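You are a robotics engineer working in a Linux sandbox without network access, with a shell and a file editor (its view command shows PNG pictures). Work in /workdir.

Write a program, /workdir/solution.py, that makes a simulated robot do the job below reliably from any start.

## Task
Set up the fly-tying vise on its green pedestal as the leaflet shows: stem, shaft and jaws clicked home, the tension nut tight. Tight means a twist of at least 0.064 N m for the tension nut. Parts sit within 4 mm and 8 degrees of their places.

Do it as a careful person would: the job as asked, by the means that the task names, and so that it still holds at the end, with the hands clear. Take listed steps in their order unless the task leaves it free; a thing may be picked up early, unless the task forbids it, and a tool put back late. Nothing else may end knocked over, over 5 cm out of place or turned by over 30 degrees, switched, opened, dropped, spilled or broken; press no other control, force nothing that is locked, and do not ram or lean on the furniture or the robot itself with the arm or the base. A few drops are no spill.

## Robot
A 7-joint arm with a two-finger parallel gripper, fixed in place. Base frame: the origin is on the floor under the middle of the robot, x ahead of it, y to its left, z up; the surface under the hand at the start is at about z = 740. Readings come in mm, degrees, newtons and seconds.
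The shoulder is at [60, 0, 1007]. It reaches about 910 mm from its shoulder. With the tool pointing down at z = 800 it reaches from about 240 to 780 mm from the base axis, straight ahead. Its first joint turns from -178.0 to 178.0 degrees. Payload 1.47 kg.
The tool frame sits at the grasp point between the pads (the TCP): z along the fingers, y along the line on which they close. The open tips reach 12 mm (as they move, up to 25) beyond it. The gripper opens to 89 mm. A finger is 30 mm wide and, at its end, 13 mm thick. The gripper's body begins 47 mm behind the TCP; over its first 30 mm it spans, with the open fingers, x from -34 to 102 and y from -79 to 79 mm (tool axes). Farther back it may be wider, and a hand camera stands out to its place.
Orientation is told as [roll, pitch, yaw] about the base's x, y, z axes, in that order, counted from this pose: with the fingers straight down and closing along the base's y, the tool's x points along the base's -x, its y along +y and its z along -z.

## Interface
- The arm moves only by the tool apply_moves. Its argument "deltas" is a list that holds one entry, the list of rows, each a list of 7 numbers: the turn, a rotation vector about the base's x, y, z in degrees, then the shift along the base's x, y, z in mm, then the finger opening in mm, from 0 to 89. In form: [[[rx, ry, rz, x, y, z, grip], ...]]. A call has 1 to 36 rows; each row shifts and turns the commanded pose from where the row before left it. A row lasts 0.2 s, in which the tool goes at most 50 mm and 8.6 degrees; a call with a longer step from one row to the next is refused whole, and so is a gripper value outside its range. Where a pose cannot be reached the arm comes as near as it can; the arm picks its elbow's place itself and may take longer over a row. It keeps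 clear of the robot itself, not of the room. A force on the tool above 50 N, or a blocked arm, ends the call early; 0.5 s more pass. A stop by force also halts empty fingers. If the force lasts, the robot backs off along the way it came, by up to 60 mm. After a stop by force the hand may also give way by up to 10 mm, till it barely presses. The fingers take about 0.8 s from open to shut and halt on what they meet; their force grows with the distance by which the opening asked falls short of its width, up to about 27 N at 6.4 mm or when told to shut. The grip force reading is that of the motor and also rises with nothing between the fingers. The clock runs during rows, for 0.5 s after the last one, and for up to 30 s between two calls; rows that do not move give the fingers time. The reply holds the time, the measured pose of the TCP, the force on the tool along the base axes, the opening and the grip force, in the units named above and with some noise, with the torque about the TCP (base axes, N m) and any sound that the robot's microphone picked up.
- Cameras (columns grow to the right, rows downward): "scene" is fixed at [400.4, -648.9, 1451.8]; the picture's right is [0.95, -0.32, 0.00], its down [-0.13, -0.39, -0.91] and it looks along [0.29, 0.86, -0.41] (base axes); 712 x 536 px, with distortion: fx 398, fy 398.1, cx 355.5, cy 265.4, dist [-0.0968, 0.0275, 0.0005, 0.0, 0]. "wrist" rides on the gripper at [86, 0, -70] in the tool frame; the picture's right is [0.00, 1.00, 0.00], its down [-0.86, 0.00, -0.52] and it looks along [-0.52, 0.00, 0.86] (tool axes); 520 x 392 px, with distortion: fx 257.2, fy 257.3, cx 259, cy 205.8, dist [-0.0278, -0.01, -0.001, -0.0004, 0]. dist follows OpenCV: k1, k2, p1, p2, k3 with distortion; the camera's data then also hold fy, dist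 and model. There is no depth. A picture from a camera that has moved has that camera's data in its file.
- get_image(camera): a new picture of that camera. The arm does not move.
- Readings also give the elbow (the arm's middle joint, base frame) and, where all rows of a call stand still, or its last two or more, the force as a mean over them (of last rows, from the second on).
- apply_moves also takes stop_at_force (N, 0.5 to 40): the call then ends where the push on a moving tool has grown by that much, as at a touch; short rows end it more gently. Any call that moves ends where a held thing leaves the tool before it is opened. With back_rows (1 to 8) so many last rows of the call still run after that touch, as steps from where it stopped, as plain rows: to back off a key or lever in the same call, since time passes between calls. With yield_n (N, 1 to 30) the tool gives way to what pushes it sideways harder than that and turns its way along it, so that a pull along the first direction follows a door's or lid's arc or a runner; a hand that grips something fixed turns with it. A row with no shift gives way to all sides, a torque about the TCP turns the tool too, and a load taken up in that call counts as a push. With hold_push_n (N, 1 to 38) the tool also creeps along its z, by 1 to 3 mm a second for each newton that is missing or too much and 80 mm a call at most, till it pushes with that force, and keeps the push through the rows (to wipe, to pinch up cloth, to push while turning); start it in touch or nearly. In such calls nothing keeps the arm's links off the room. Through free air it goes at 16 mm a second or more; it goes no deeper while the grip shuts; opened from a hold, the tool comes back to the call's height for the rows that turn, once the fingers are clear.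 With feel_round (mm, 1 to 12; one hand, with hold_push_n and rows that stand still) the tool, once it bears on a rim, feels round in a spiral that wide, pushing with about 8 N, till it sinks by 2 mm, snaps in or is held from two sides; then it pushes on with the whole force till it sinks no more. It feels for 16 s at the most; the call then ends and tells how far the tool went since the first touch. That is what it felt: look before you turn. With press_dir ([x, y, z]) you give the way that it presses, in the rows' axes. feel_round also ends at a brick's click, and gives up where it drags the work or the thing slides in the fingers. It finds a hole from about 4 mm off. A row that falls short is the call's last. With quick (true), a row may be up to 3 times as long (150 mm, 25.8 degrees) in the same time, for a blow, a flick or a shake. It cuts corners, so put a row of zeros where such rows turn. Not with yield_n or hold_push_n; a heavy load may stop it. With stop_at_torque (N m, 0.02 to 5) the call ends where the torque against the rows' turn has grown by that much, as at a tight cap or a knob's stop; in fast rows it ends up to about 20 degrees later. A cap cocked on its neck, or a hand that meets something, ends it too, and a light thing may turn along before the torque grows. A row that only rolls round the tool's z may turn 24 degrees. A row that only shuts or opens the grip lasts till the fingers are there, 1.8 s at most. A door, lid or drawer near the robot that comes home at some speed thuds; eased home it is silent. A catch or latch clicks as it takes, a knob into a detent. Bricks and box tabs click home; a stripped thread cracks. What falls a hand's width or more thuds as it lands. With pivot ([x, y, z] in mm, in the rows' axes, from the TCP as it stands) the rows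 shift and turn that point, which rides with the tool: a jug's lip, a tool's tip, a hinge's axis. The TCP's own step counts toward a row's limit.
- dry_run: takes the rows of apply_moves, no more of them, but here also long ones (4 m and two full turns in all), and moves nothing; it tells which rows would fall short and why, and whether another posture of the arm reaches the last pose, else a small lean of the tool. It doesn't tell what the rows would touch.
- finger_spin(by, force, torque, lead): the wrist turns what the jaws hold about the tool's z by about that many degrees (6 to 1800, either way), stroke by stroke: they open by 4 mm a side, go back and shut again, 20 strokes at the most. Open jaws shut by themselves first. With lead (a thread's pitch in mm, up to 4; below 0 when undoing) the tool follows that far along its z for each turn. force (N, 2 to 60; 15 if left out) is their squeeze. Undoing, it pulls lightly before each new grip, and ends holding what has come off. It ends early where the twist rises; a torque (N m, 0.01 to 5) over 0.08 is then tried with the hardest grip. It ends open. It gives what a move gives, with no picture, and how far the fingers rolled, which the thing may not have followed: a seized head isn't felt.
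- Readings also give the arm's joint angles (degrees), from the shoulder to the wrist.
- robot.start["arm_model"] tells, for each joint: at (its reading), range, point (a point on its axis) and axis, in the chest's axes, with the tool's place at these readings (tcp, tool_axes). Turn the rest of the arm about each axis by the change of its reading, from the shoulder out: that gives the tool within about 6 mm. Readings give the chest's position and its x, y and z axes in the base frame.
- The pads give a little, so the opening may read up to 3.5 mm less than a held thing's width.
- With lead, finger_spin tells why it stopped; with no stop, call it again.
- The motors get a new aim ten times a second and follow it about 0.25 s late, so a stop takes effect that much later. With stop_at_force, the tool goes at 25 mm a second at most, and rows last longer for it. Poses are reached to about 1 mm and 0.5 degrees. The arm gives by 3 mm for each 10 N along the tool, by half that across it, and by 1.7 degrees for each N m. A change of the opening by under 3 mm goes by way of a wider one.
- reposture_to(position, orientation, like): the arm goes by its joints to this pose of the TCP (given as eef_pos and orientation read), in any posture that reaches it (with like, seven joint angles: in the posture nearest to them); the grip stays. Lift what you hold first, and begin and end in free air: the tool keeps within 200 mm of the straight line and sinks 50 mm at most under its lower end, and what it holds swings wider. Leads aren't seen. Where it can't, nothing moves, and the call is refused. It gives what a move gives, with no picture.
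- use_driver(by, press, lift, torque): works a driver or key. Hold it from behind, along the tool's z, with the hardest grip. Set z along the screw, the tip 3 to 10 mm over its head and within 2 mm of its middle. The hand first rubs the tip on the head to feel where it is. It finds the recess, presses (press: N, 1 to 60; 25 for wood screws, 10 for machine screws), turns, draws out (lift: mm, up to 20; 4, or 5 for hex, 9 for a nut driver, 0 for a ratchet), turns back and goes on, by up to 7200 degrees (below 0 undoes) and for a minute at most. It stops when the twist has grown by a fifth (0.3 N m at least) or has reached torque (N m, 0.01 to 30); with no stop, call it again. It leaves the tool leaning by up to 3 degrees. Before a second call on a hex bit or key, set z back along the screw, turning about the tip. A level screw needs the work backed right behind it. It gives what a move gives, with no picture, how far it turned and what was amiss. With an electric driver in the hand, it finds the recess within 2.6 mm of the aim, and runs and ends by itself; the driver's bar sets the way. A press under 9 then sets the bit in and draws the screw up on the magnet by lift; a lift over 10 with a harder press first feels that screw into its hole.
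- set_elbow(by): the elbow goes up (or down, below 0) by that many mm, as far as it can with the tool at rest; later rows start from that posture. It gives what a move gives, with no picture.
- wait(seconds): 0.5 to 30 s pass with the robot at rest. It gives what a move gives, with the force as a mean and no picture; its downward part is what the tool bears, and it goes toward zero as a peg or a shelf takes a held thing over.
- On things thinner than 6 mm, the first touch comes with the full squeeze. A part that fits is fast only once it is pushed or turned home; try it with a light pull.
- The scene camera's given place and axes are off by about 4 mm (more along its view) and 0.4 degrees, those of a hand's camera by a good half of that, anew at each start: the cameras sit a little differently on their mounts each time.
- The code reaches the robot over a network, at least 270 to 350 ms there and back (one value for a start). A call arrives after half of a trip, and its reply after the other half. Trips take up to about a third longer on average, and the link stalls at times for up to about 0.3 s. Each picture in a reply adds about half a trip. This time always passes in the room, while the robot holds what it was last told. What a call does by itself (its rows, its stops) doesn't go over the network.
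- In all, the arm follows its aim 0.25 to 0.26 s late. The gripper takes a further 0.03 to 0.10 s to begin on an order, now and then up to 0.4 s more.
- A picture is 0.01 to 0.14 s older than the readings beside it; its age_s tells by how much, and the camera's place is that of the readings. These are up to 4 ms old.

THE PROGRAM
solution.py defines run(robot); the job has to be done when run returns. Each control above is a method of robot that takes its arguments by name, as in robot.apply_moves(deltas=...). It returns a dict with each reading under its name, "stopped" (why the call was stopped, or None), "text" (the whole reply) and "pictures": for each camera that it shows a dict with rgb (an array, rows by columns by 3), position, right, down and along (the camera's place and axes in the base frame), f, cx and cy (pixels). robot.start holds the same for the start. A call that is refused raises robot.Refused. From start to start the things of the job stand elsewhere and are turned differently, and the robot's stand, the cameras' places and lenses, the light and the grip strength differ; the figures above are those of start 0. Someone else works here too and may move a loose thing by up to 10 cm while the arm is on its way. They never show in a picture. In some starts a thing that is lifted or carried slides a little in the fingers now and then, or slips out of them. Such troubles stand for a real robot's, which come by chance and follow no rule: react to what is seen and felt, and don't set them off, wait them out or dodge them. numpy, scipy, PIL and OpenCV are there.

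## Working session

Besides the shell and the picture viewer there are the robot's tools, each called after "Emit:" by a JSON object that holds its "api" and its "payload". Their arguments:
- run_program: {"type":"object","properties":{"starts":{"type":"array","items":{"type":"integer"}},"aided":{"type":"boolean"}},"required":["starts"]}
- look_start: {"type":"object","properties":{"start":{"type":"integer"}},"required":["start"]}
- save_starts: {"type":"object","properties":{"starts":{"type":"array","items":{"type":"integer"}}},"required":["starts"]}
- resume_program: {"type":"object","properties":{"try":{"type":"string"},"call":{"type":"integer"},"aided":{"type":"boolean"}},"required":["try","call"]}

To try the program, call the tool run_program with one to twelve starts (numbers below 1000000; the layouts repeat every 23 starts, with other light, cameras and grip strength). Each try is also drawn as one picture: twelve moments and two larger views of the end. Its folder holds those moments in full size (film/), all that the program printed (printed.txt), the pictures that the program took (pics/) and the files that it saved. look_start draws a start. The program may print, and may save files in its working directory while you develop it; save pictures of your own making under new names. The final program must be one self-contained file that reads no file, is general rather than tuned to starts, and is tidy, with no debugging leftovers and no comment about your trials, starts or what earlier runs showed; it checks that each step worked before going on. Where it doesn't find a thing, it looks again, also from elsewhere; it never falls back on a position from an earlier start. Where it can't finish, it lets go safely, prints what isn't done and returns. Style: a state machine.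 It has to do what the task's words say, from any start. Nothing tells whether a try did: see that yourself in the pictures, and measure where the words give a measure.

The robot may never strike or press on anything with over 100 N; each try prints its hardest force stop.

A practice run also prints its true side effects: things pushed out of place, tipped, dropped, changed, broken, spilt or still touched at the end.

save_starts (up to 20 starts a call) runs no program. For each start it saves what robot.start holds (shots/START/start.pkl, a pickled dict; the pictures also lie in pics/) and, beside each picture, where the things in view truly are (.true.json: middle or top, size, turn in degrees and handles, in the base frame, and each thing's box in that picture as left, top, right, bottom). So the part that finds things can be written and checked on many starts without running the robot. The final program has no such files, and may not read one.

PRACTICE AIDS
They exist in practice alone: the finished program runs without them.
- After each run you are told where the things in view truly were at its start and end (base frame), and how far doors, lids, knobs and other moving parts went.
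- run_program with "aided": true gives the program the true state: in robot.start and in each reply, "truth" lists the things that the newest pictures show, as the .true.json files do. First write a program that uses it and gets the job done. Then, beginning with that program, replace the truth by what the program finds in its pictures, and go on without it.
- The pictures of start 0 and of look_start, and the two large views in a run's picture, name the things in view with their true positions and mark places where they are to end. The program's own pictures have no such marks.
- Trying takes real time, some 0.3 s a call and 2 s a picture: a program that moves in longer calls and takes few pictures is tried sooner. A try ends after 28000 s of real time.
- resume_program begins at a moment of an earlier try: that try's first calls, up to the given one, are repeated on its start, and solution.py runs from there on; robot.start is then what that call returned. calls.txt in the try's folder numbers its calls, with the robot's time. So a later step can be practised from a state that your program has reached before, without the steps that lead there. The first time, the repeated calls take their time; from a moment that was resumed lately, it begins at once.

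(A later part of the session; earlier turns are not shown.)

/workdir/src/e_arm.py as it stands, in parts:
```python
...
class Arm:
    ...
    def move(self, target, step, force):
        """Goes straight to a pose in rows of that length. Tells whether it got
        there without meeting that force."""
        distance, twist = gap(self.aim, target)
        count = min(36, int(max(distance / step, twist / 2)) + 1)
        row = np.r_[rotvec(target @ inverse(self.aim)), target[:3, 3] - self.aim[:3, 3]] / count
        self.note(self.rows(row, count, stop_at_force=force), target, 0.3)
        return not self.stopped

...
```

Emit:
{"api": "run_program", "payload": {"starts": [141,144,148,153,156,158], "aided": true}}

```text
start 141: the program ran to its end; ended at 4865 s after 2547 calls; force stops 0; side effects: none; picture: runs/052_start141/film.png
truly, at the start (base frame, mm): vise pedestal middle [484.0, 348.0, 759.0], turned -115.0 degrees; thread spool middle [85.0, 608.0, 754.0], turned 56.0 degrees; thread spool middle [345.0, 498.0, 762.0], turned 65.0 degrees; stacker cup middle [469.0, 131.0, 756.0], turned -133.0 degrees; stacker funnel middle [435.0, 170.0, 758.0], turned -108.0 degrees; bobbin cradle middle [349.0, 236.0, 784.0], turned 98.0 degrees; spacer sleeve middle [221.0, 602.0, 756.0], turned -40.0 degrees; sight plate arm middle [46.0, 431.0, 751.0], turned -44.0 degrees; sight plate middle [307.0, 609.0, 779.0], turned -50.0 degrees; vise head middle [666.0, 199.0, 769.0], turned -139.0 degrees; friction washer middle [696.0, -51.0, 750.0], turned 148.0 degrees; crank handle middle [750.0, 197.0, 750.0], turned 103.0 degrees; vise stem middle [251.0, 660.0, 824.0], turned -50.0 degrees; rotary shaft middle [751.0, 102.0,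 770.0], turned -139.0 degrees; tension nut middle [606.0, 79.0, 761.0], turned -49.0 degrees; vise jaw middle [636.0, 122.0, 768.0], turned -139.0 degrees
truly, at the end (base frame, mm): vise pedestal middle [524.0, 348.0, 759.0], turned -86.0 degrees; thread spool middle [489.0, 368.0, 770.0], turned -37.0 degrees; thread spool middle [492.0, 328.0, 770.0], turned 70.0 degrees; stacker cup middle [488.0, 409.0, 772.0], turned -67.0 degrees; stacker funnel middle [488.0, 408.0, 782.0], turned -24.0 degrees; stop collar middle [546.0, 300.0, 821.0], turned 68.0 degrees; bobbin cradle middle [537.0, 369.0, 869.0], turned -83.0 degrees; spacer sleeve middle [546.0, 300.0, 848.0], turned -125.0 degrees; sight plate arm middle [564.0, 355.0, 864.0], turned -87.0 degrees; sight plate middle [586.0, 404.0, 890.0], turned 93.0 degrees; vise head middle [546.0, 301.0, 912.0], turned -176.0 degrees; crank handle middle [548.0, 278.0, 949.0], turned 4.0 degrees; vise stem middle [546.0, 300.0, 832.0], turned -86.0 degrees; tension nut middle [548.0, 267.0, 920.0], turned -175.0 degrees; vise jaw middle [538.0, 366.0, 902.0], turned -176.0 degrees; stem parts board middle [239.0, 527.0, 754.0], turned -50.0 degrees
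stacker cup: dropped on purpose
sight plate: dropped on purpose
shaft: dropped on purpose
shaft: it slipped out of the fingers
shaft: it is not on the vise
shaft: it slipped out of the fingers
washer: dropped on purpose
jaws: dropped on purpose
sight plate: it is not on the vise
The vise is set up.
calls 2547 t 4864 cpu 750 real 3731
MB 447

start 144: the program ran to its end; ended at 3454 s after 1863 calls; force stops 0; side effects: none; picture: runs/052_start144/film.png
truly, at the start (base frame, mm): vise pedestal middle [502.0, 327.0, 759.0], turned -64.0 degrees; thread spool middle [349.0, 383.0, 754.0], turned -37.0 degrees; thread spool middle [296.0, 329.0, 754.0], turned -89.0 degrees; stacker cup middle [355.0, 203.0, 756.0], turned -13.0 degrees; stacker funnel middle [602.0, 393.0, 758.0], turned 153.0 degrees; stop collar middle [413.0, 244.0, 745.0], turned 23.0 degrees; bobbin cradle middle [255.0, 697.0, 784.0], turned -44.0 degrees; spacer sleeve middle [198.0, 593.0, 756.0], turned -131.0 degrees; sight plate arm middle [400.0, 709.0, 751.0], turned 47.0 degrees; sight plate middle [283.0, 608.0, 779.0], turned -45.0 degrees; vise head middle [616.0, 201.0, 769.0], turned -125.0 degrees; friction washer middle [286.0, 242.0, 742.0], turned -140.0 degrees; crank handle middle [436.0, 153.0, 746.0], turned 103.0 degrees; vise stem middle [223.0, 654.0, 824.0], turned -45.0 degrees; rotary shaft middle [722.0, 126.0, 770.0], turned -125.0 degrees; tension nut middle [585.0, 70.0, 761.0], turned -35.0 degrees
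truly, at the end (base frame, mm): vise pedestal middle [502.0, 327.0, 759.0], turned -64.0 degrees; thread spool middle [461.0, 332.0, 770.0], turned -39.0 degrees; thread spool middle [479.0, 296.0, 770.0], turned -94.0 degrees; stacker cup middle [446.0, 369.0, 772.0], turned 10.0 degrees; stacker funnel middle [446.0, 369.0, 782.0], turned 160.0 degrees; stop collar middle [540.0, 289.0, 821.0], turned 8.0 degrees; bobbin cradle middle [477.0, 259.0, 869.0], turned 26.0 degrees; spacer sleeve middle [540.0, 290.0, 849.0], turned -151.0 degrees; sight plate arm middle [530.0, 347.0, 865.0], turned -60.0 degrees; sight plate middle [699.0, 306.0, 741.0], turned 68.0 degrees; vise head middle [554.0, 221.0, 751.0], turned -164.0 degrees; friction washer middle [286.0, 242.0, 742.0], turned -140.0 degrees; crank handle middle [436.0, 153.0, 746.0], turned 103.0 degrees; vise stem middle [540.0, 290.0, 832.0], turned -65.0 degrees; rotary shaft middle [722.0, 126.0, 770.0], turned -125.0 degrees; tension nut middle [585.0, 70.0, 761.0], turned -35.0 degrees
yellow spool: dropped on purpose
stop collar: dropped on purpose
sight plate: dropped on purpose
sight plate: it slipped out of the fingers
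sight plate: it slipped out of the fingers
sight plate: the fingers closed to 76.5 mm instead of 84.5
sight plate: it slipped out of the fingers
sight plate: it slipped out of the fingers
sight plate: the fingers closed to 78.0 mm instead of 84.5
sight plate: the fingers met something on their way
sight plate: the hand has no room for it
sight plate: it slipped out of the fingers
GIVEUP sight plate
head: dropped on purpose
head: the hand has no room for it
head: the hand has no room for it
head: the hand has no room for it
head: the hand has no room for it
head: the hand has no room for it
head: the hand has no room for it
head: the hand has no room for it
head: the hand has no room for it
head: the hand has no room for it
head: the hand has no room for it
head: the hand has no room for it
head: the hand has no room for it
GIVEUP head
Not done: head, shaft, washer, crank, tension nut, jaws.
calls 1863 t 3454 cpu 857 real 2973
MB 514

start 148: the program ran to its end; ended at 4601 s after 2401 calls; force stops 0; side effects: none; picture: runs/052_start148/film.png
truly, at the start (base frame, mm): vise pedestal middle [430.0, -84.0, 759.0], turned 79.0 degrees; thread spool middle [331.0, 391.0, 754.0], turned -94.0 degrees; thread spool middle [483.0, 422.0, 754.0], turned 91.0 degrees; stacker cup middle [307.0, -249.0, 756.0], turned 133.0 degrees; stacker funnel middle [405.0, -412.0, 766.0], turned -83.0 degrees; stop collar middle [302.0, 199.0, 753.0], turned 22.0 degrees; bobbin cradle middle [588.0, -91.0, 784.0], turned 66.0 degrees; spacer sleeve middle [606.0, 122.0, 748.0], turned 173.0 degrees; sight plate arm middle [463.0, 99.0, 756.0], turned 94.0 degrees; sight plate middle [530.0, 230.0, 779.0], turned -90.0 degrees; vise head middle [580.0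, -244.0, 769.0], turned -172.0 degrees; friction washer middle [558.0, -343.0, 750.0], turned -32.0 degrees; crank handle middle [294.0, -174.0, 746.0], turned -58.0 degrees; vise stem middle [520.0, 305.0, 824.0], turned -90.0 degrees; rotary shaft middle [598.0, -372.0, 770.0], turned -172.0 degrees; tension nut middle [463.0, -312.0, 761.0], turned -82.0 degrees
truly, at the end (base frame, mm): vise pedestal middle [430.0, -84.0, 759.0], turned 79.0 degrees; thread spool middle [459.0, -112.0, 770.0], turned -162.0 degrees; thread spool middle [467.0, -73.0, 770.0], turned 47.0 degrees; stacker cup middle [450.0, -151.0, 772.0], turned 78.0 degrees; stacker funnel middle [450.0, -151.0, 782.0], turned -40.0 degrees; stop collar middle [422.0, -32.0, 821.0], turned -30.0 degrees; bobbin cradle middle [490.0, -43.0, 870.0], turned 170.0 degrees; spacer sleeve middle [422.0, -32.0, 849.0], turned 167.0 degrees; sight plate arm middle [371.0, -3.0, 865.0], turned -9.0 degrees; sight plate middle [323.0, 30.0, 891.0], turned 172.0 degrees; vise head middle [422.0, -32.0, 912.0], turned -11.0 degrees; friction washer middle [425.0, -15.0, 919.0], turned -12.0 degrees; crank handle middle [426.0, -8.0, 949.0], turned -11.0 degrees; vise stem middle [422.0, -32.0, 832.0], turned -101.0 degrees; rotary shaft middle [421.0, -39.0, 905.0], turned -11.0 degrees; tension nut middle [428.0, 1.0, 919.0], turned -12.0 degrees
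sight plate: dropped on purpose
sight plate: the arm refused a move (it found no way there; nothing moved)
sight plate: it slipped out of the fingers
crank: dropped on purpose
crank: it slipped out of the fingers
tension nut: dropped on purpose
tension nut: it slipped out of the fingers
jaws: dropped on purpose
jaws: it slipped out of the fingers
jaws: the fingers met something on their way
jaws: the fingers closed to 15.4 mm instead of 11.7
GIVEUP jaws
Not done: jaws.
calls 2387 t 4601 cpu 664 real 3493
MB 408

start 153: the program ran to its end; ended at 5908 s after 3017 calls; force stops 0; side effects: none; picture: runs/052_start153/film.png
truly, at the start (base frame, mm): vise pedestal middle [457.0, 344.0, 759.0], turned -48.0 degrees; thread spool middle [550.0, 461.0, 754.0], turned 73.0 degrees; thread spool middle [154.0, 434.0, 754.0], turned -101.0 degrees; stacker cup middle [482.0, 179.0, 756.0], turned 110.0 degrees; stacker funnel middle [351.0, 197.0, 758.0], turned 70.0 degrees; stop collar middle [371.0, 446.0, 745.0], turned -31.0 degrees; bobbin cradle middle [378.0, 260.0, 784.0], turned 152.0 degrees; spacer sleeve middle [230.0, 351.0, 748.0], turned -134.0 degrees; sight plate arm middle [176.0, 750.0, 751.0], turned 163.0 degrees; sight plate middle [318.0, 643.0, 779.0], turned -45.0 degrees; vise head middle [726.0, 232.0, 769.0], turned -152.0 degrees; crank handle middle [746.0, -28.0, 746.0], turned -34.0 degrees; vise stem middle [258.0, 689.0, 824.0], turned -45.0 degrees; rotary shaft middle [787.0, 118.0, 770.0], turned -152.0 degrees; tension nut middle [640.0, 128.0, 761.0], turned -62.0 degrees; vise jaw middle [680.0, 163.0, 768.0], turned -152.0 degrees
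truly, at the end (base frame, mm): vise pedestal middle [464.0, 359.0, 759.0], turned -59.0 degrees; thread spool middle [424.0, 361.0, 770.0], turned 61.0 degrees; thread spool middle [444.0, 327.0, 770.0], turned -141.0 degrees; stacker cup middle [405.0, 397.0, 772.0], turned 121.0 degrees; stacker funnel middle [405.0, 397.0, 782.0], turned 59.0 degrees; bobbin cradle middle [466.0, 384.0, 869.0], turned -57.0 degrees; sight plate arm middle [496.0, 383.0, 864.0], turned -61.0 degrees; sight plate middle [492.0, 440.0, 890.0], turned 120.0 degrees; vise head middle [504.0, 327.0, 912.0], turned -149.0 degrees; crank handle middle [516.0, 307.0, 949.0], turned -150.0 degrees; vise stem middle [505.0, 325.0, 832.0], turned -59.0 degrees; rotary shaft middle [501.0, 332.0, 905.0], turned -149.0 degrees; tension nut middle [522.0, 297.0, 920.0], turned -149.0 degrees; vise jaw middle [468.0, 381.0, 902.0], turned -149.0 degrees; stem parts board middle [258.0, 555.0, 754.0], turned -45.0 degrees
washer: it slipped out of the fingers
crank: it slipped out of the fingers
sight plate: dropped on purpose
shaft: dropped on purpose
shaft: it is not on the vise
shaft: it slipped out of the fingers
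washer: dropped on purpose
washer: the hand has no room for it
washer: the hand has no room for it
washer: the hand has no room for it
washer: the hand has no room for it
washer: the hand has no room for it
washer: the hand has no room for it
washer: the hand has no room for it
GIVEUP washer
tension nut: it slipped out of the fingers
jaws: dropped on purpose
jaws: it slipped out of the fingers
jaws: it slipped out of the fingers
sight plate: it is not on the vise
The vise is set up.
calls 3016 t 5907 cpu 756 real 4264
MB 404

start 156: the program ran to its end; ended at 5589 s after 2916 calls; force stops 0; side effects: none; picture: runs/052_start156/film.png
truly, at the start (base frame, mm): vise pedestal middle [436.0, 422.0, 759.0], turned -138.0 degrees; thread spool middle [247.0, 277.0, 754.0], turned 96.0 degrees; thread spool middle [372.0, 519.0, 754.0], turned 91.0 degrees; stacker cup middle [341.0, 235.0, 756.0], turned -121.0 degrees; stacker funnel middle [395.0, 176.0, 758.0], turned 20.0 degrees; stop collar middle [300.0, 333.0, 745.0], turned -42.0 degrees; bobbin cradle middle [263.0, 761.0, 784.0], turned 158.0 degrees; spacer sleeve middle [380.0, 292.0, 748.0], turned -121.0 degrees; sight plate arm middle [255.0, 526.0, 759.0], turned -52.0 degrees; sight plate middle [241.0, 641.0, 779.0], turned -47.0 degrees; vise head middle [672.0, 251.0, 769.0], turned -152.0 degrees; friction washer middle [263.0, 392.0, 742.0], turned -157.0 degrees; crank handle middle [600.0, 297.0, 746.0], turned 166.0 degrees; vise stem middle [182.0, 689.0, 824.0], turned -47.0 degrees; rotary shaft middle [733.0, 137.0, 770.0], turned -152.0 degrees; tension nut middle [586.0, 147.0, 761.0], turned -62.0 degrees
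truly, at the end (base frame, mm): vise pedestal middle [485.0, 409.0, 759.0], turned -101.0 degrees; thread spool middle [456.0, 437.0, 770.0], turned 122.0 degrees; thread spool middle [449.0, 398.0, 770.0], turned -116.0 degrees; stacker cup middle [466.0, 476.0, 772.0], turned -77.0 degrees; stacker funnel middle [466.0, 476.0, 782.0], turned 84.0 degrees; stop collar middle [494.0, 356.0, 821.0], turned -54.0 degrees; bobbin cradle middle [508.0, 425.0, 869.0], turned -102.0 degrees; sight plate arm middle [550.0, 370.0, 865.0], turned -145.0 degrees; sight plate middle [705.0, 328.0, 746.0], turned 79.0 degrees; vise head middle [494.0, 358.0, 912.0], turned 170.0 degrees; crank handle middle [489.0, 335.0, 949.0], turned -10.0 degrees; vise stem middle [493.0, 356.0, 832.0], turned -100.0 degrees; rotary shaft middle [495.0, 364.0, 905.0], turned 170.0 degrees; tension nut middle [487.0, 324.0, 920.0], turned -12.0 degrees; vise jaw middle [502.0, 423.0, 902.0], turned 170.0 degrees; stem parts board middle [178.0, 554.0, 754.0], turned -47.0 degrees
yellow spool: dropped on purpose
yellow spool: the fingers met something on their way
yellow spool: the fingers met something on their way
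yellow spool: the fingers met something on their way
stacker funnel: dropped on purpose
washer: it slipped out of the fingers
sight plate: dropped on purpose
sight plate: it slipped out of the fingers
sight plate: the hand has no room for it
sight plate: the hand has no room for it
sight plate: the hand has no room for it
sight plate: the hand has no room for it
sight plate: the hand has no room for it
GIVEUP sight plate
shaft: dropped on purpose
washer: dropped on purpose
tension nut: dropped on purpose
tension nut: it slipped out of the fingers
jaws: dropped on purpose
The vise is set up.
calls 2916 t 5588 cpu 917 real 4137
MB 389

start 158: the program ran to its end; ended at 3394 s after 1765 calls; force stops 0; side effects: none; picture: runs/052_start158/film.png
truly, at the start (base frame, mm): vise pedestal middle [520.0, -8.0, 759.0], turned 0.0 degrees; thread spool middle [489.0, 131.0, 750.0], turned 170.0 degrees; thread spool middle [275.0, 94.0, 754.0], turned 90.0 degrees; stacker cup middle [409.0, -118.0, 756.0], turned -135.0 degrees; stacker funnel middle [470.0, -178.0, 758.0], turned -119.0 degrees; stop collar middle [335.0, 97.0, 745.0], turned -68.0 degrees; bobbin cradle middle [339.0, -64.0, 784.0], turned 95.0 degrees; spacer sleeve middle [624.0, 187.0, 748.0], turned 64.0 degrees; sight plate arm middle [413.0, 347.0, 759.0], turned -86.0 degrees; sight plate middle [479.0, 299.0, 779.0], turned -88.0 degrees; vise head middle [534.0, -274.0, 769.0], turned 177.0 degrees; friction washer middle [283.0, -414.0, 742.0], turned 116.0 degrees; crank handle middle [376.0, -180.0, 746.0], turned 86.0 degrees; vise stem middle [466.0, 373.0, 824.0], turned -88.0 degrees; rotary shaft middle [527.0, -403.0, 770.0], turned 177.0 degrees; tension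 nut middle [406.0, -319.0, 761.0], turned -93.0 degrees
truly, at the end (base frame, mm): vise pedestal middle [469.0, -39.0, 759.0], turned -76.0 degrees; thread spool middle [431.0, -26.0, 770.0], turned 133.0 degrees; thread spool middle [440.0, -65.0, 770.0], turned -22.0 degrees; stacker cup middle [423.0, 15.0, 772.0], turned 142.0 degrees; stacker funnel middle [423.0, 15.0, 782.0], turned -170.0 degrees; stop collar middle [499.0, -83.0, 821.0], turned -47.0 degrees; bobbin cradle middle [481.0, -15.0, 869.0], turned -76.0 degrees; spacer sleeve middle [498.0, -83.0, 848.0], turned 23.0 degrees; sight plate arm middle [505.0, -25.0, 864.0], turned -76.0 degrees; sight plate middle [518.0, 27.0, 890.0], turned 105.0 degrees; vise head middle [498.0, -82.0, 912.0], turned -166.0 degrees; crank handle middle [504.0, -104.0, 949.0], turned 13.0 degrees; vise stem middle [498.0, -83.0, 832.0], turned -166.0 degrees; rotary shaft middle [497.0, -75.0, 905.0], turned -166.0 degrees; vise jaw middle [480.0, -19.0, 902.0], turned -166.0 degrees; leaflet middle [733.0, -61.0, 873.0], turned -89.0 degrees
sight arm: dropped on purpose
sight plate: dropped on purpose
shaft: dropped on purpose
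shaft: the arm refused a move (it found no way there; nothing moved)
crank: dropped on purpose
jaws: dropped on purpose
jaws: the fingers met something on their way
The vise is set up.
calls 1757 t 3393 cpu 470 real 2665
MB 396
```

```bash
cd /workdir/dev; for d in 144 148 156 153 141 158; do echo == $d; awk '/^DROP [0-9]* sight plate/{p=1} /^GIVEUP|^> [0-9]* aim head/{p=0} p' ../runs/052_start$d/log.txt | grep "^DROP\|^ plan\|SETBACK\|slid \|^ close\|^ swings\|^ stroke\|^> .* \(check\|slot_in\|let_go\)" | sed 's/  */ /g; s/\[ /[/g; s/sight plate //; s/^ close \([0-9.]*\) \(\[[^]]*\]\).* up/ close \1 \2 up/; s/ err.*//; s/ cpu.*//; s/ r\[.*\] up.*//' | cut -c1-90 | tr '\n' ';' | cut -c1-2600; echo; done
```

```text
== 144
DROP 709 f 0.38 from [385. 564. 936.]; close 0.69 [343.7 527.9 749.3] up [0. 1. -0.] h 0.0; swings {'bobbin cradle': 90} 2s; close 0.68 [343.8 527.7 749.9] up [0. 1. -0.02] h 0.0; plan fit g1.9 c2.8 lean 1/89 short 0 w 84.5 [0. -13.5 31. ];! SETBACK 827 carry it slipped out of the fingers; close 0.73 [498.4 547.3 741.4] up [-0. 1. 0.] h 0.0; plan fit g2.1 c3.2 lean 0/89 short 0 w 84.5 [0. -13.8 36. ];! SETBACK 883 carry it slipped out of the fingers; close 0.64 [537.1 471.2 741.5] up [-0.01 1. 0.01] h 0.0; stroke [-26. 23. 0.] True 2s; close 0.73 [512.2 494.8 741.4] up [0. 1. 0.01] h 0.0; plan fit g2.1 c3.0 lean 1/89 short 0 w 84.5 [0. -13.7 36. ];! SETBACK 980 take the fingers closed to 76.5 mm instead of 84.5;! SETBACK 982 recover it slipped out of the fingers; close 0.69 [512.3 497.1 741.3] up [0. 1. 0.01] h 0.0; plan fit g2.1 c3.3 lean 0/89 short 0 w 84.5 [0. -13.7 36. ];! SETBACK 1031 carry it slipped out of the fingers; close 0.67 [726.7 295.7 741.4] up [0.01 1. 0.01] h 0.0; plan fit g2.1 c3.0 lean 1/89 short 0 w 84.5 [0. -13.8 36. ];! SETBACK 1102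 take the fingers closed to 78.0 mm instead of 84.5; close 0.75 [725.9 293.6 741.2] up [-0. 1. 0.01] h 0.0; plan fit g2.1 c3.5 lean 1/89 short 0 w 84.5 [0. -13.7 36. ];! SETBACK 1138 take the fingers met something on their way; close 0.77 [725.5 293.6 737.7] up [0. 1. 0.01] h -3.6;! SETBACK 1173 free_part the hand has no room for it; close 0.70 [667.9 318.5 742.4] up [-0.01 1. -0.02] h 0.0; plan fit g2.1 c4.8 lean 1/89 short 0 w 84.5 [0. -13.7 36. ];! SETBACK 1248 take it slipped out of the fingers;

== 148
DROP 554 f 0.48 from [469. -18. 965.]; close 0.65 [540.9 -25.9 741.4] up [-0.01 0.94 0.35] h 0.0; swings {'sight arm': -45} 1s; close 0.73 [541.3 -26.3 741.4] up [-0.01 0.94 0.35] h 0.0; plan fit g2.0 c2.9 lean 26/86 short 0 w 84.5 [0. -13.3 32. ];! SETBACK 659 carry the arm refused a move (it found no way there; nothing moved); plan park g2.0 c2.1 lean -1/75 short 0.0 w 84.5 [0. -13.3 32. ]; slid True true [1.5 -0.2 1.1] 0.24 -> 0.55 [1.6 0. 3.2] [0. 1.5 0. ]; plan park g2.0 c2.2 lean -1/79 short 9.0 w 84.5 [0. -15.4 31. ]; slid False true [1.9 0.5 0.8] 0.89;> 693 let_go; close 0.65 [398.9 143.6 749.4] up [-0. 1. 0.01] h 0.0; close 0.66 [398.9 144.1 749.2] up [-0. 1. 0.01] h 0.0; plan fit g2.1 c4.5 lean 0/92 short 0 w 84.5 [0. -13.7 26. ];! SETBACK 750 carry it slipped out of the fingers; close 0.62 [302.7 48.9 741.7] up [0. 1. -0.01] h 0.0; swings {'sight arm': -135} 1s; close 0.64 [303.1 49.2 741.3] up [0. 1. 0.] h 0.0; plan fit g1.9 c3.0 lean 0/92 short 0 w 84.5 [0. -13.8 31. ]; slid True true [0.1 0. 0.6] 0.45 -> 0.66 [0. 0. 0.6] [0. -1.5 0. ]; plan fit g1.9 c1.9 lean -1/90 short 0 w 84.5 [0. -13.6 31.2]; slid False true [1.1 -0.2 -0.1] 0.94;> 913 slot_in;> 916 let_go;> 919 check;

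== 156
DROP 878 f 0.05 from [257. 638. 903.]; close 0.60 [186.7 809.8 741.3] up [-0. 1. 0.] h 0.0; stroke [-238. -106. 0.] True 2s; close 0.70 [-37.1 709.2 741.9] up [-0. 1. -0.01] h 0.0; close 0.72 [-37.6 709.3 741.4] up [-0. 1. 0.] h 0.0; swings {'sight arm': -90} 1s; close 0.77 [-36.9 709.4 741.3] up [-0. 1. 0.] h 0.0; plan fit g1.9 c2.7 lean 0/91 short 0 w 84.5 [0. -13.8 31. ];! SETBACK 1040 carry it slipped out of the fingers; close 0.75 [742.2 317.5 744.2] up [0.07 0.99 0.08] h 0.0; stroke [-23. 26. 0.] True 5s; close 0.78 [735.7 322.2 746. ] up [0.1 0.99 -0. ] h 0.0; close 0.80 [735.8 322.2 745.9] up [0.11 0.99 -0. ] h 0.0;! SETBACK 1123 free_part the hand has no room for it; close 0.76 [736.1 322.1 746.1] up [0.12 0.99 0. ] h 0.0;! SETBACK 1193 free_part the hand has no room for it; close 0.67 [736.4 322.3 745.9] up [0.11 0.99 -0. ] h 0.0;! SETBACK 1227 free_part the hand has no room for it; close 0.71 [735.9 322.5 746.1] up [0.12 0.99 0.01] h 0.0;! SETBACK 1259 free_part the hand has no room for it; close 0.71 [735.8 322.2 745.9] up [0.11 0.99 -0. ] h 0.0;! SETBACK 1323 free_part the hand has no room for it;

== 153
DROP 777 f 0.22 from [375. 593. 882.]; close 0.70 [377.4 605.3 750.1] up [-0.03 0.99 -0.12] h 0.0; plan park g2.3 c3.1 lean 10/68 short 18.0 w 84.5 [0. -12.5 29.1]; slid True true [0.1 0.4 -0.7] 0.44 -> 0.57 [-0.6 0. 0.2] [0. 0.8 0. ]; plan park g2.3 c3.2 lean -1/72 short 1.5 w 84.5 [0. -12.4 29.4]; slid False true [-0.7 0.6 -0.2] 0.82;> 852 let_go; close 0.69 [545.2 25.6 740. ] up [0. -0. 1.] h 0.0; plan fit g0.0 c0.0 lean 0/3 short 0 w 2.4 [0. 0. 65.8]; slid False true [-0.3 0.1 0.6] 0.91;> 892 slot_in;> 895 let_go;> 898 check;

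== 141
DROP 685 f 0.49 from [396. 460. 1359.]; close 0.69 [292.1 361.4 746.8] up [0.04 1. -0.03] h 2.3; swings {'sight arm': -90} 1s; close 0.73 [292.1 361.5 746.9] up [0.03 1. -0.02] h 3.1; plan fit g2.0 c2.5 lean 6/86 short 0 w 84.5 [0. -13.3 32. ]; slid True true [0.3 -0.4 -0.1] 0.28 -> 0.60 [-0. 0. 0.] [0. 1.5 0. ]; plan fit g2.0 c2.3 lean -1/84 short 0 w 84.5 [0. -12.7 33.2]; slid False true [0.7 -0.2 0.8] 0.96;> 823 slot_in;> 826 let_go;> 829 check;

== 158
DROP 678 f 0.41 from [526. 202. 909.]; close 0.59 [473.7 230.8 761.1] up [0.22 0.96 -0.17] h 0.0; swings {'sight arm': -90} 1s; close 0.74 [474. 230.6 761.1] up [0.22 0.96 -0.17] h 0.0; plan fit g2.1 c2.5 lean 14/84 short 0 w 84.5 [0. -13.7 35. ]; slid False true [0.5 0.4 -0.5] 0.64;> 798 slot_in;> 801 let_go;> 804 check;
```

```bash
cd /workdir/dev; for x in "144 827" "144 883" "144 1031" "148 750" "156 1040" "148 912"; do set -- $x; echo == $x; awk -v n=$2 '$1+0>=n-13 && $1+0<=n && $1~/^[0-9]+$/' ../runs/052_start$1/log.txt | awk '/stop_at_force: 2/{p=1} p' | sed 's/  */ /g; s/sum: \[0.0, 0.0, 0.0\], //; s/stop_at_force/saf/; s/, grip: [0-9.]*//; s/ left.*//; s/stopped in row \([0-9]*\): the force.*/touch/' | cut -c1-150 | head -9; done; for d in 141 144 148 153 156 158; do grep -h "slipped" ../runs/052_start$d/log.txt | grep SETBACK | cut -d' ' -f3-6 | tr '\n' ';'; echo; done
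```

```text
== 144 827
 821 apply {saf: 2, sum: [-0.1, -0.0, -9.6], n: 14} t 1451.9 [368.8, 549.3, 758.6] F [0.1, -0.2, 0.6] op 88.9 touch
 822 apply {n: 1} t 1453.2 [369.8, 547.7, 762.7] F [0.7, 0.6, 3.3] op 84.0 
 823 apply {n: 1} t 1454.7 [369.7, 547.6, 762.8] F [0.6, 0.3, 3.4] op 84.0 
 825 apply {saf: 8, sum: [0.0, 0.0, 45.0], n: 16} t 1459.1 [367.9, 546.5, 804.2] F [-0.5, -0.3, -0.2] op 84.0
 826 repos t 1461.4 [451.7, 572.6, 852.2] F [-0.9, 0.3, -0.1] op 84.0 
 827 repos t 1463.3 [504.9, 523.5, 929.5] F [0.2, 0.1, -0.6] op 8.0 stopped: the held thing
== 144 883
 874 apply {saf: 2, sum: [-0.0, -0.0, -9.4], n: 14} t 1542.6 [484.1, 514.5, 753.4] F [0.0, 0.4, 0.3] op 88.9 touch
 875 apply {n: 1} t 1543.8 [484.9, 513.9, 755.4] F [0.8, -1.4, 3.4] op 83.9 
 876 apply {n: 1} t 1544.8 [484.4, 513.8, 755.4] F [0.7, 0.7, 4.2] op 83.9 
 878 apply {saf: 8, sum: [0.0, 0.0, 45.0], n: 16} t 1549.3 [484.0, 514.7, 798.4] F [-0.5, 0.0, -0.8] op 83.9
 879 repos t 1550.8 [484.2, 515.8, 847.9] F [-0.1, -0.7, -0.7] op 83.9 
 880 repos t 1551.9 [485.4, 515.5, 908.7] F [-0.7, 0.0, -1.1] op 83.9 
 881 repos t 1554.1 [549.2, 547.2, 913.8] F [0.0, -0.1, 0.2] op 83.9 
 882 repos t 1556.2 [565.9, 499.6, 970.4] F [0.5, 0.0, 0.2] op 83.9 
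 883 repos t 1557.4 [566.5, 492.7, 976.0] F [1.1, 1.0, 0.1] op 8.2 stopped: the held thing
== 144 1031
 1021 apply {saf: 2, sum: [-0.0, -0.0, -9.4], n: 14} t 1813.6 [478.1, 506.2, 752.0] F [-0.1, 0.5, 1.3] op 88.6 touch
 1022 apply {n: 1} t 1814.9 [477.6, 507.4, 755.2] F [0.1, 0.9, 2.3] op 83.9 
 1023 apply {n: 1} t 1816.4 [477.5, 507.3, 755.2] F [1.1, 1.9, 2.7] op 83.9 
 1025 apply {saf: 8, sum: [0.0, 0.0, 45.0], n: 16} t 1820.9 [478.4, 506.8, 797.8] F [0.3, 0.2, 0.2] op 83.9
 1026 repos t 1823.2 [517.0, 549.0, 850.1] F [0.2, 0.5, -0.5] op 83.9 
 1027 repos t 1824.9 [538.7, 512.9, 931.1] F [0.3, 0.3, -0.2] op 83.9 
 1028 repos t 1826.2 [538.1, 479.5, 971.4] F [0.3, -0.2, -0.7] op 83.9 
 1029 repos t 1827.4 [532.2, 440.5, 1010.6] F [-0.1, 0.0, -0.4] op 83.9 
 1030 repos t 1828.9 [515.5, 396.1, 1049.0] F [-0.1, 1.2, 0.8] op 73.2 
== 148 750
== 156 1040
 1034 apply {saf: 2, sum: [0.0, -0.0, -9.4], n: 14} t 1919.0 [-7.0, 710.5, 751.8] F [0.3, 0.2, 0.1] op 88.8 touch
 1035 apply {n: 1} t 1920.3 [-5.3, 711.3, 754.8] F [0.6, -1.4, 2.4] op 83.9 
 1036 apply {n: 1} t 1921.3 [-5.3, 711.6, 755.1] F [-1.2, -1.2, 3.7] op 83.9 
 1038 apply {saf: 8, sum: [0.0, 0.0, 45.0], n: 16} t 1925.9 [-5.4, 711.0, 798.3] F [0.5, 0.6, 0.5] op 83.9
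 1039 repos t 1928.3 [337.6, 583.1, 955.1] F [-1.1, 0.7, -0.4] op 83.9 
 1040 repos t 1930.7 [583.9, 276.1, 1125.7] F [0.2, 0.3, 0.1] op 3.9 heard: thud | stopped: the held thing
== 148 912
1041 put_on shaft it;1275 make_room shaft it;
827 carry sight plate;883 carry sight plate;982 recover sight plate;1031 carry sight plate;1248 take sight plate;
750 carry sight plate;1318 carry crank it;1651 take tension nut;2114 take jaws it;
296 carry washer it;373 carry crank it;1355 put_on shaft it;2339 slide jaws it;2391 take jaws it;
500 carry washer it;1040 carry sight plate;1995 carry tension nut;
```

```bash
cd /workdir/dev; st(){ awk -v pat="^DROP [0-9]* $2" '$0 ~ pat {p=1} p' ../runs/052_start$1/log.txt | awk -v n="$2" '/^GIVEUP/{print; exit} /^> [0-9]* (aim|inspect) /&&$0!~n&&c++>'${3:-0}'{exit} {print}' | grep "^DROP\|^ plan\|SETBACK\|slid True\|^ close\|^ swings\|^ stroke\|GIVEUP\|^> .* \(check\|put_on\|regrip\)" | sed "s/  */ /g; s/\[ /[/g; s/$2 //; s/^ close \([0-9.]*\) \(\[[^]]*\]\).* up/ close \1 \2 up/; s/ err.*//; s/ cpu.*//; s/\(w [0-9.]*\) .* up/\1 up/; s/! SETBACK /!/; s/ [0-9]*s$//" | cut -c1-100 | tr '\n' ';' | cut -c1-${4:-2300}; echo; }; echo J148; st 148 jaws; echo J153; st 153 jaws; echo S141; st 141 shaft;  echo S153; st 153 shaft; echo W153; st 153 washer 0 600; echo H144; st 144 head 0 500; echo Y156; st 156 "yellow spool"
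```

```text
J148
DROP 1776 f 0.00 from [509. -273. 790.]; close 0.57 [485.7 -286.4 758.2] up [-0.29 0.62 -0.73] h 1.0 no truth 3; swings {'bobbin cradle': 45}; close 0.53 [485.2 -287.1 757.5] up [-0.32 0.6 -0.73] h 0.0 no truth 3; swings {'sight arm': -90, 'bobbin cradle': 90}; close 0.56 [485.8 -287. 758.5] up [-0.3 0.61 -0.73] h 1.3 no truth 3; plan park g1.1 c1.8 lean 20/63 short 13.5 w 11.7 up [-0.4 0.7 0.5]; close 0.51 [339.9 -420.3 750.3] up [0.6 -0. 0.8] h 0.8 no truth 3; close 0.49 [339.5 -420.4 749.4] up [0.6 -0.01 0.8 ] h 0.0 no truth 3; plan park g0.6 c0.8 lean 4/22 short 6.0 w 17.9 up [0.5 0.4 0.8];!2114 take it slipped out of the fingers; close 0.58 [305.2 -437.9 750. ] up [-0.3 0.62 -0.73] h 0.8 no truth 3; plan park g1.6 c2.1 lean 24/59 short 22.5 w 11.7 up [0.7 0.7 -0.1]; close 0.20 [331.4 -360.1 764. ] up [0.75 0.41 0.51] h 3.4 no truth 3; close 0.60 [340.6 -334.6 746.5] up [-0. -1. -0.01] h 0.5 no truth 3; plan park g0.6 c1.1 lean 5/62 short 24.0 w 11.7 up [0.8 -0.4 0.4];!2225 take the fingers met something on their way; close 0.56 [340.3 -334. 746.7] up [0.01 -1. -0.01] h 0.5 no truth 3; plan park g3.9 c5.5 lean 10/55 short 22.5 w 11.7 up [0.4 -0.4 0.8];!2301 take the fingers closed to 15.4 mm instead of 11.7; close 0.55 [340.9 -334.8 746.2] up [-0.01 -1. -0.02] h 0.2 no truth 3; plan park g3.8 c6.3 lean 11/55 short 10.5 w 11.7 up [0.7 -0.4 0.5]; close 0.61 [401.9 246.1 757.8] up [0.6 0.01 0.8 ] h 0.2 no truth 3;GIVEUP 2380 [];

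J153
DROP 2271 f 0.83 from [456. 406. 987.]; close 0.51 [437.3 409.1 765.5] up [-0.32 0.59 -0.74] h 0.0 no truth 3; stroke [23. 26. 0.] True;!2339 slide it slipped out of the fingers; close 0.51 [436.9 413.2 765.2] up [-0.3 0.57 -0.76] h 0.0; plan park g1.3 c2.5 lean 19/84 short 12.0 w 11.7 up [-0.6 0.6 0.5];!2391 take it slipped out of the fingers; close 0.50 [430.8 404.3 765.2] up [-0.4 0.05 -0.92] h 0.0 no truth 3; stroke [14. 32. 0.] True; close 0.43 [431.3 409.3 765.4] up [-0.31 0.59 -0.74] h 0.0 no truth 3; close 0.47 [431.5 409.1 765.2] up [-0.3 0.6 -0.74] h 0.0; stroke [11. 33. 0.] True; close 0.50 [433.6 439.1 766. ] up [0.86 0. 0.51] h 0.7; plan park g1.3 c1.6 lean 20/17 short 0.0 w 11.7 up [0.5 0.4 0.8]; close 0.56 [279.2 557.4 757.4] up [0.6 0.02 0.8 ] h 0.1 no truth 3; plan fit g1.6 c2.0 lean 54/16 short 6 w 17.9 up [-0. -0. 1.];> 2580 put_on;> 2583 check;> 2612 check stacker funnel;

S141
DROP 1006 f 0.00 from [751. 103. 805.]; plan fit g0.2 c0.2 lean -1/0 short 0 w 15.2 up [0. -0. 1.];> 1038 put_on;!1041 put_on it slipped out of the fingers;> 1044 check;!1071 check it is not on the vise; close 0.45 [484.4 385.9 764.8] up [-0.19 0.97 0.14] h 0.0; stroke [0. 130. 0.] True; close 0.22 [560.5 529.2 772.5] up [0.95 0.18 -0.27] h 5.8; close 0.50 [485.7 384.4 764.8] up [-0.02 1. 0.05] h 0.0; swings {'bobbin cradle': 90}; close 0.47 [485.7 384.4 764.6] up [-0.05 1. 0.06] h 0.0; swings {'sight arm': -45};!1275 make_room it slipped out of the fingers; close 0.49 [485.6 384.1 764.5] up [-0.05 1. 0.06] h 0.0; swings {'sight arm': -45}; close 0.52 [485.5 384.5 764.4] up [-0.05 1. 0.06] h 0.0; stroke [26. -23. 0.] True; close 0.54 [511.6 385.8 764.7] up [-0.1 0.99 0.09] h 0.0; close 0.53 [511.4 385.5 765.4] up [-0.1 0.99 0.11] h 0.0; plan park g5.2 c5.4 lean 24/30 short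 0.0 w 23 up [0. 1. 0.]; close 0.44 [237.1 515.6 757. ] up [-0.1 0.99 0.1 ] h 0.0; plan fit g1.6 c2.2 lean 6/6 short 24 w 15.4 up [0. 1. -0.];> 1440 put_on;> 1444 check;> 1469 regrip;> 1476 put_on;> 1485 check; close washer 0.48 [358.5 336. 740. ] r[0. 0. -2.4] moved [-0.9 -0.5 3.1] up [-0. 0. 1.] h 0.0; swings {'bobbin cradle': 45};

S153
DROP 1030 f 0.00 from [788. 118. 793.]; plan fit g0.5 c0.5 lean -1/17 short 0 w 15.2 up [-0. 0. 1.]; slid True true [-0.6 -0.2 19.2] 0.16 -> 0.31 [2.3 0. 7.5] [0. 0. 0.]; plan fit g0.5 c0.6 lean -1/17 short 3 w 15.2 up [-0. 0. 1.];> 1066 put_on;> 1076 check;!1121 check it is not on the vise; close 0.53 [478. 431.2 765.2] up [-0.14 -0.8 0.58] h 0.0; swings {'sight arm': -90, 'bobbin cradle': 90}; close 0.52 [477.9 431.7 765.1] up [-0.13 -0.81 0.57] h 0.0; plan fit g1.7 c2.1 lean 23/33 short 0 w 15.4 up [0. 0. 1.];> 1348 put_on;!1355 put_on it slipped out of the fingers;> 1390 check;> 1412 regrip;> 1418 put_on;> 1428 check; close washer 0.62 [245.4 514.3 748. ] r[-0. 0. 26.3] moved [-0.2 -1.1 3.6] up [-0. -0. 1.] h 0.0; plan fit g0.0 c0.3 lean 0/89 short 0 w 19.6 up [0.5 -0.9 0. ];DROP 1483 washer f 0.90 from [539. 266. 982.];

W153
DROP 1483 f 0.90 from [539. 266. 982.]; close 0.55 [571.7 376.7 740. ] up [0. 0. 1.] h 0.0; swings {'sight arm': -135}; close 0.48 [571.6 376.3 740. ] up [-0. 0. 1.] h 0.0;!1596 plan the hand has no room for it; close 0.46 [571.6 376.1 740. ] up [-0. 0. 1.] h 0.0;!1666 plan the hand has no room for it; close 0.53 [571.8 376.4 740.4] up [0.04 -0. 1. ] h -0.0;!1699 plan the hand has no room for it; close 0.46 [571.6 376.9 740. ] up [0. 0. 1.] h 0.0;!1734 plan the hand has no room for it; close 0.46 [572. 376.7 740. ] up [0. -0. 1.] h 0.0;!1808 plan the hand has no room for it; close 0.50 [570.8 

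H144
DROP 1313 f 0.36 from [590. 251. 905.]; close 0.65 [551.4 213.9 752.1] up [-0.1 0.99 0.09] h 0.0;!1362 free_part the hand has no room for it; close 0.68 [551. 213.5 752.1] up [-0.1 0.99 0.09] h 0.0;!1393 free_part the hand has no room for it; close 0.66 [551.4 213.6 752.1] up [-0.09 0.99 0.09] h 0.1;!1451 free_part the hand has no room for it; close 0.64 [551.1 213.9 752.1] up [-0.1 0.99 0.09] h 0.0;!1482 free_part the hand has no room for it; close 0.68 [551.2 213.8 752.1] up [-0.1 0.99 0.09] h

Y156
DROP 119 f 0.58 from [398. 444. 864.]; close 0.56 [363.2 592.1 750.8] up [1. -0. 0.01] h -0.0; plan fit g1.6 c2.4 lean 45/45 short 1.5 w 20.6 up [0. -0. 1.];!163 take the fingers met something on their way; close 0.53 [364. 591.8 750.8] up [1. 0. 0.] h -0.0; plan fit g1.6 c3.7 lean 45/45 short 1.5 w 20.6 up [0. -0. 1.];!191 take the fingers met something on their way; close 0.57 [364.2 591.1 750.8] up [1. 0. 0.] h -0.0; plan fit g1.6 c5.1 lean 45/45 short 1.5 w 20.6 up [0. -0. 1.];!254 take the fingers met something on their way; close 0.55 [363.8 591.9 750.8] up [1. -0. 0.01] h -0.0; plan fit g1.6 c4.6 lean 56/33 short 1.5 w 20.6 up [0. 0. 1.];> 293 put_on;> 298 check; close stacker cup 0.60 [339.9 234.4 740. ] r[0.2 0.2 5. ] moved [-0.6 -1. 1.1] up [-0. 0. 1.] h 0.0; plan fit g0.0 c0.1 lean 0/0 short 0 w 18.6 up [-0. 0. 1.];> 339 put_on stacker cup;> 343 check stacker cup;
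```

```bash
cd /workdir; wc -l src/*.py; ls dev runs | head -120
```

```text
   267 src/a_geom.py
   136 src/b_kinematics.py
   261 src/c_vision.py
   279 src/d_parts.py
   101 src/e_arm.py
   251 src/f_plan.py
   264 src/g_find.py
   340 src/h_grasp.py
   108 src/i_drag.py
   719 src/j_job.py
  2726 total
dev:
base.py
build.py
cal1.npy
d.sh
dbg.py
dimfit.py
ed.py
fit1.py
fit2.py
fit3.py
fit4.pkl
fit4.py
fit5.py
hook.py
kin.py
leaf.py
lg.sh
lib.py
m_scene0.png
m_scene1.png
m_wrist0.png
m_wrist1.png
mont.py
mont2.py
noise.py
orth.py
q.py
rec.py
res.sh
s.sh
sheet.py
showsurvey.py
src_049
src_050
src_051
src_old
st.py
st2.py
sv.py
t_a.py
t_b.py
t_board.py
t_c.py
t_d.py
t_dbg.py
t_fix.py
t_g.py
t_green.py
t_hp.py
t_ik.py
t_jaw.py
t_l.py
t_ls.py
t_m.py
t_mc.py
t_mount.py
t_nut.py
t_peg.py
t_pick.py
t_plan.py
t_prof.py
t_r.py
t_re.py
t_rest.py
t_sim.py
t_st.py
t_stuck.py
t_why.py
t_x.py
t_y.py
tab.py
top.py
truth.py
v.png
v.sh
v2.png
wl.py
worlds
x_drop.py
x_drop_old.py
x_job.py
x_mast.py
x_rep.py
x_run.py
x_survey.py
x_w1.py

runs:
002_start1
004_start1
005_start1
006_start1
007_start1
008_start1
009_start1
010_start1
011_start1
012_start1
013_start0
013_start2
014_start0
014_start1
014_start10
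014_start11
014_start2
014_start3
014_start4
014_start5
014_start6
014_start7
014_start8
014_start9
015_start1
016_start1
017_start1
018_start1
019_start1
020_start1
021_start1
```

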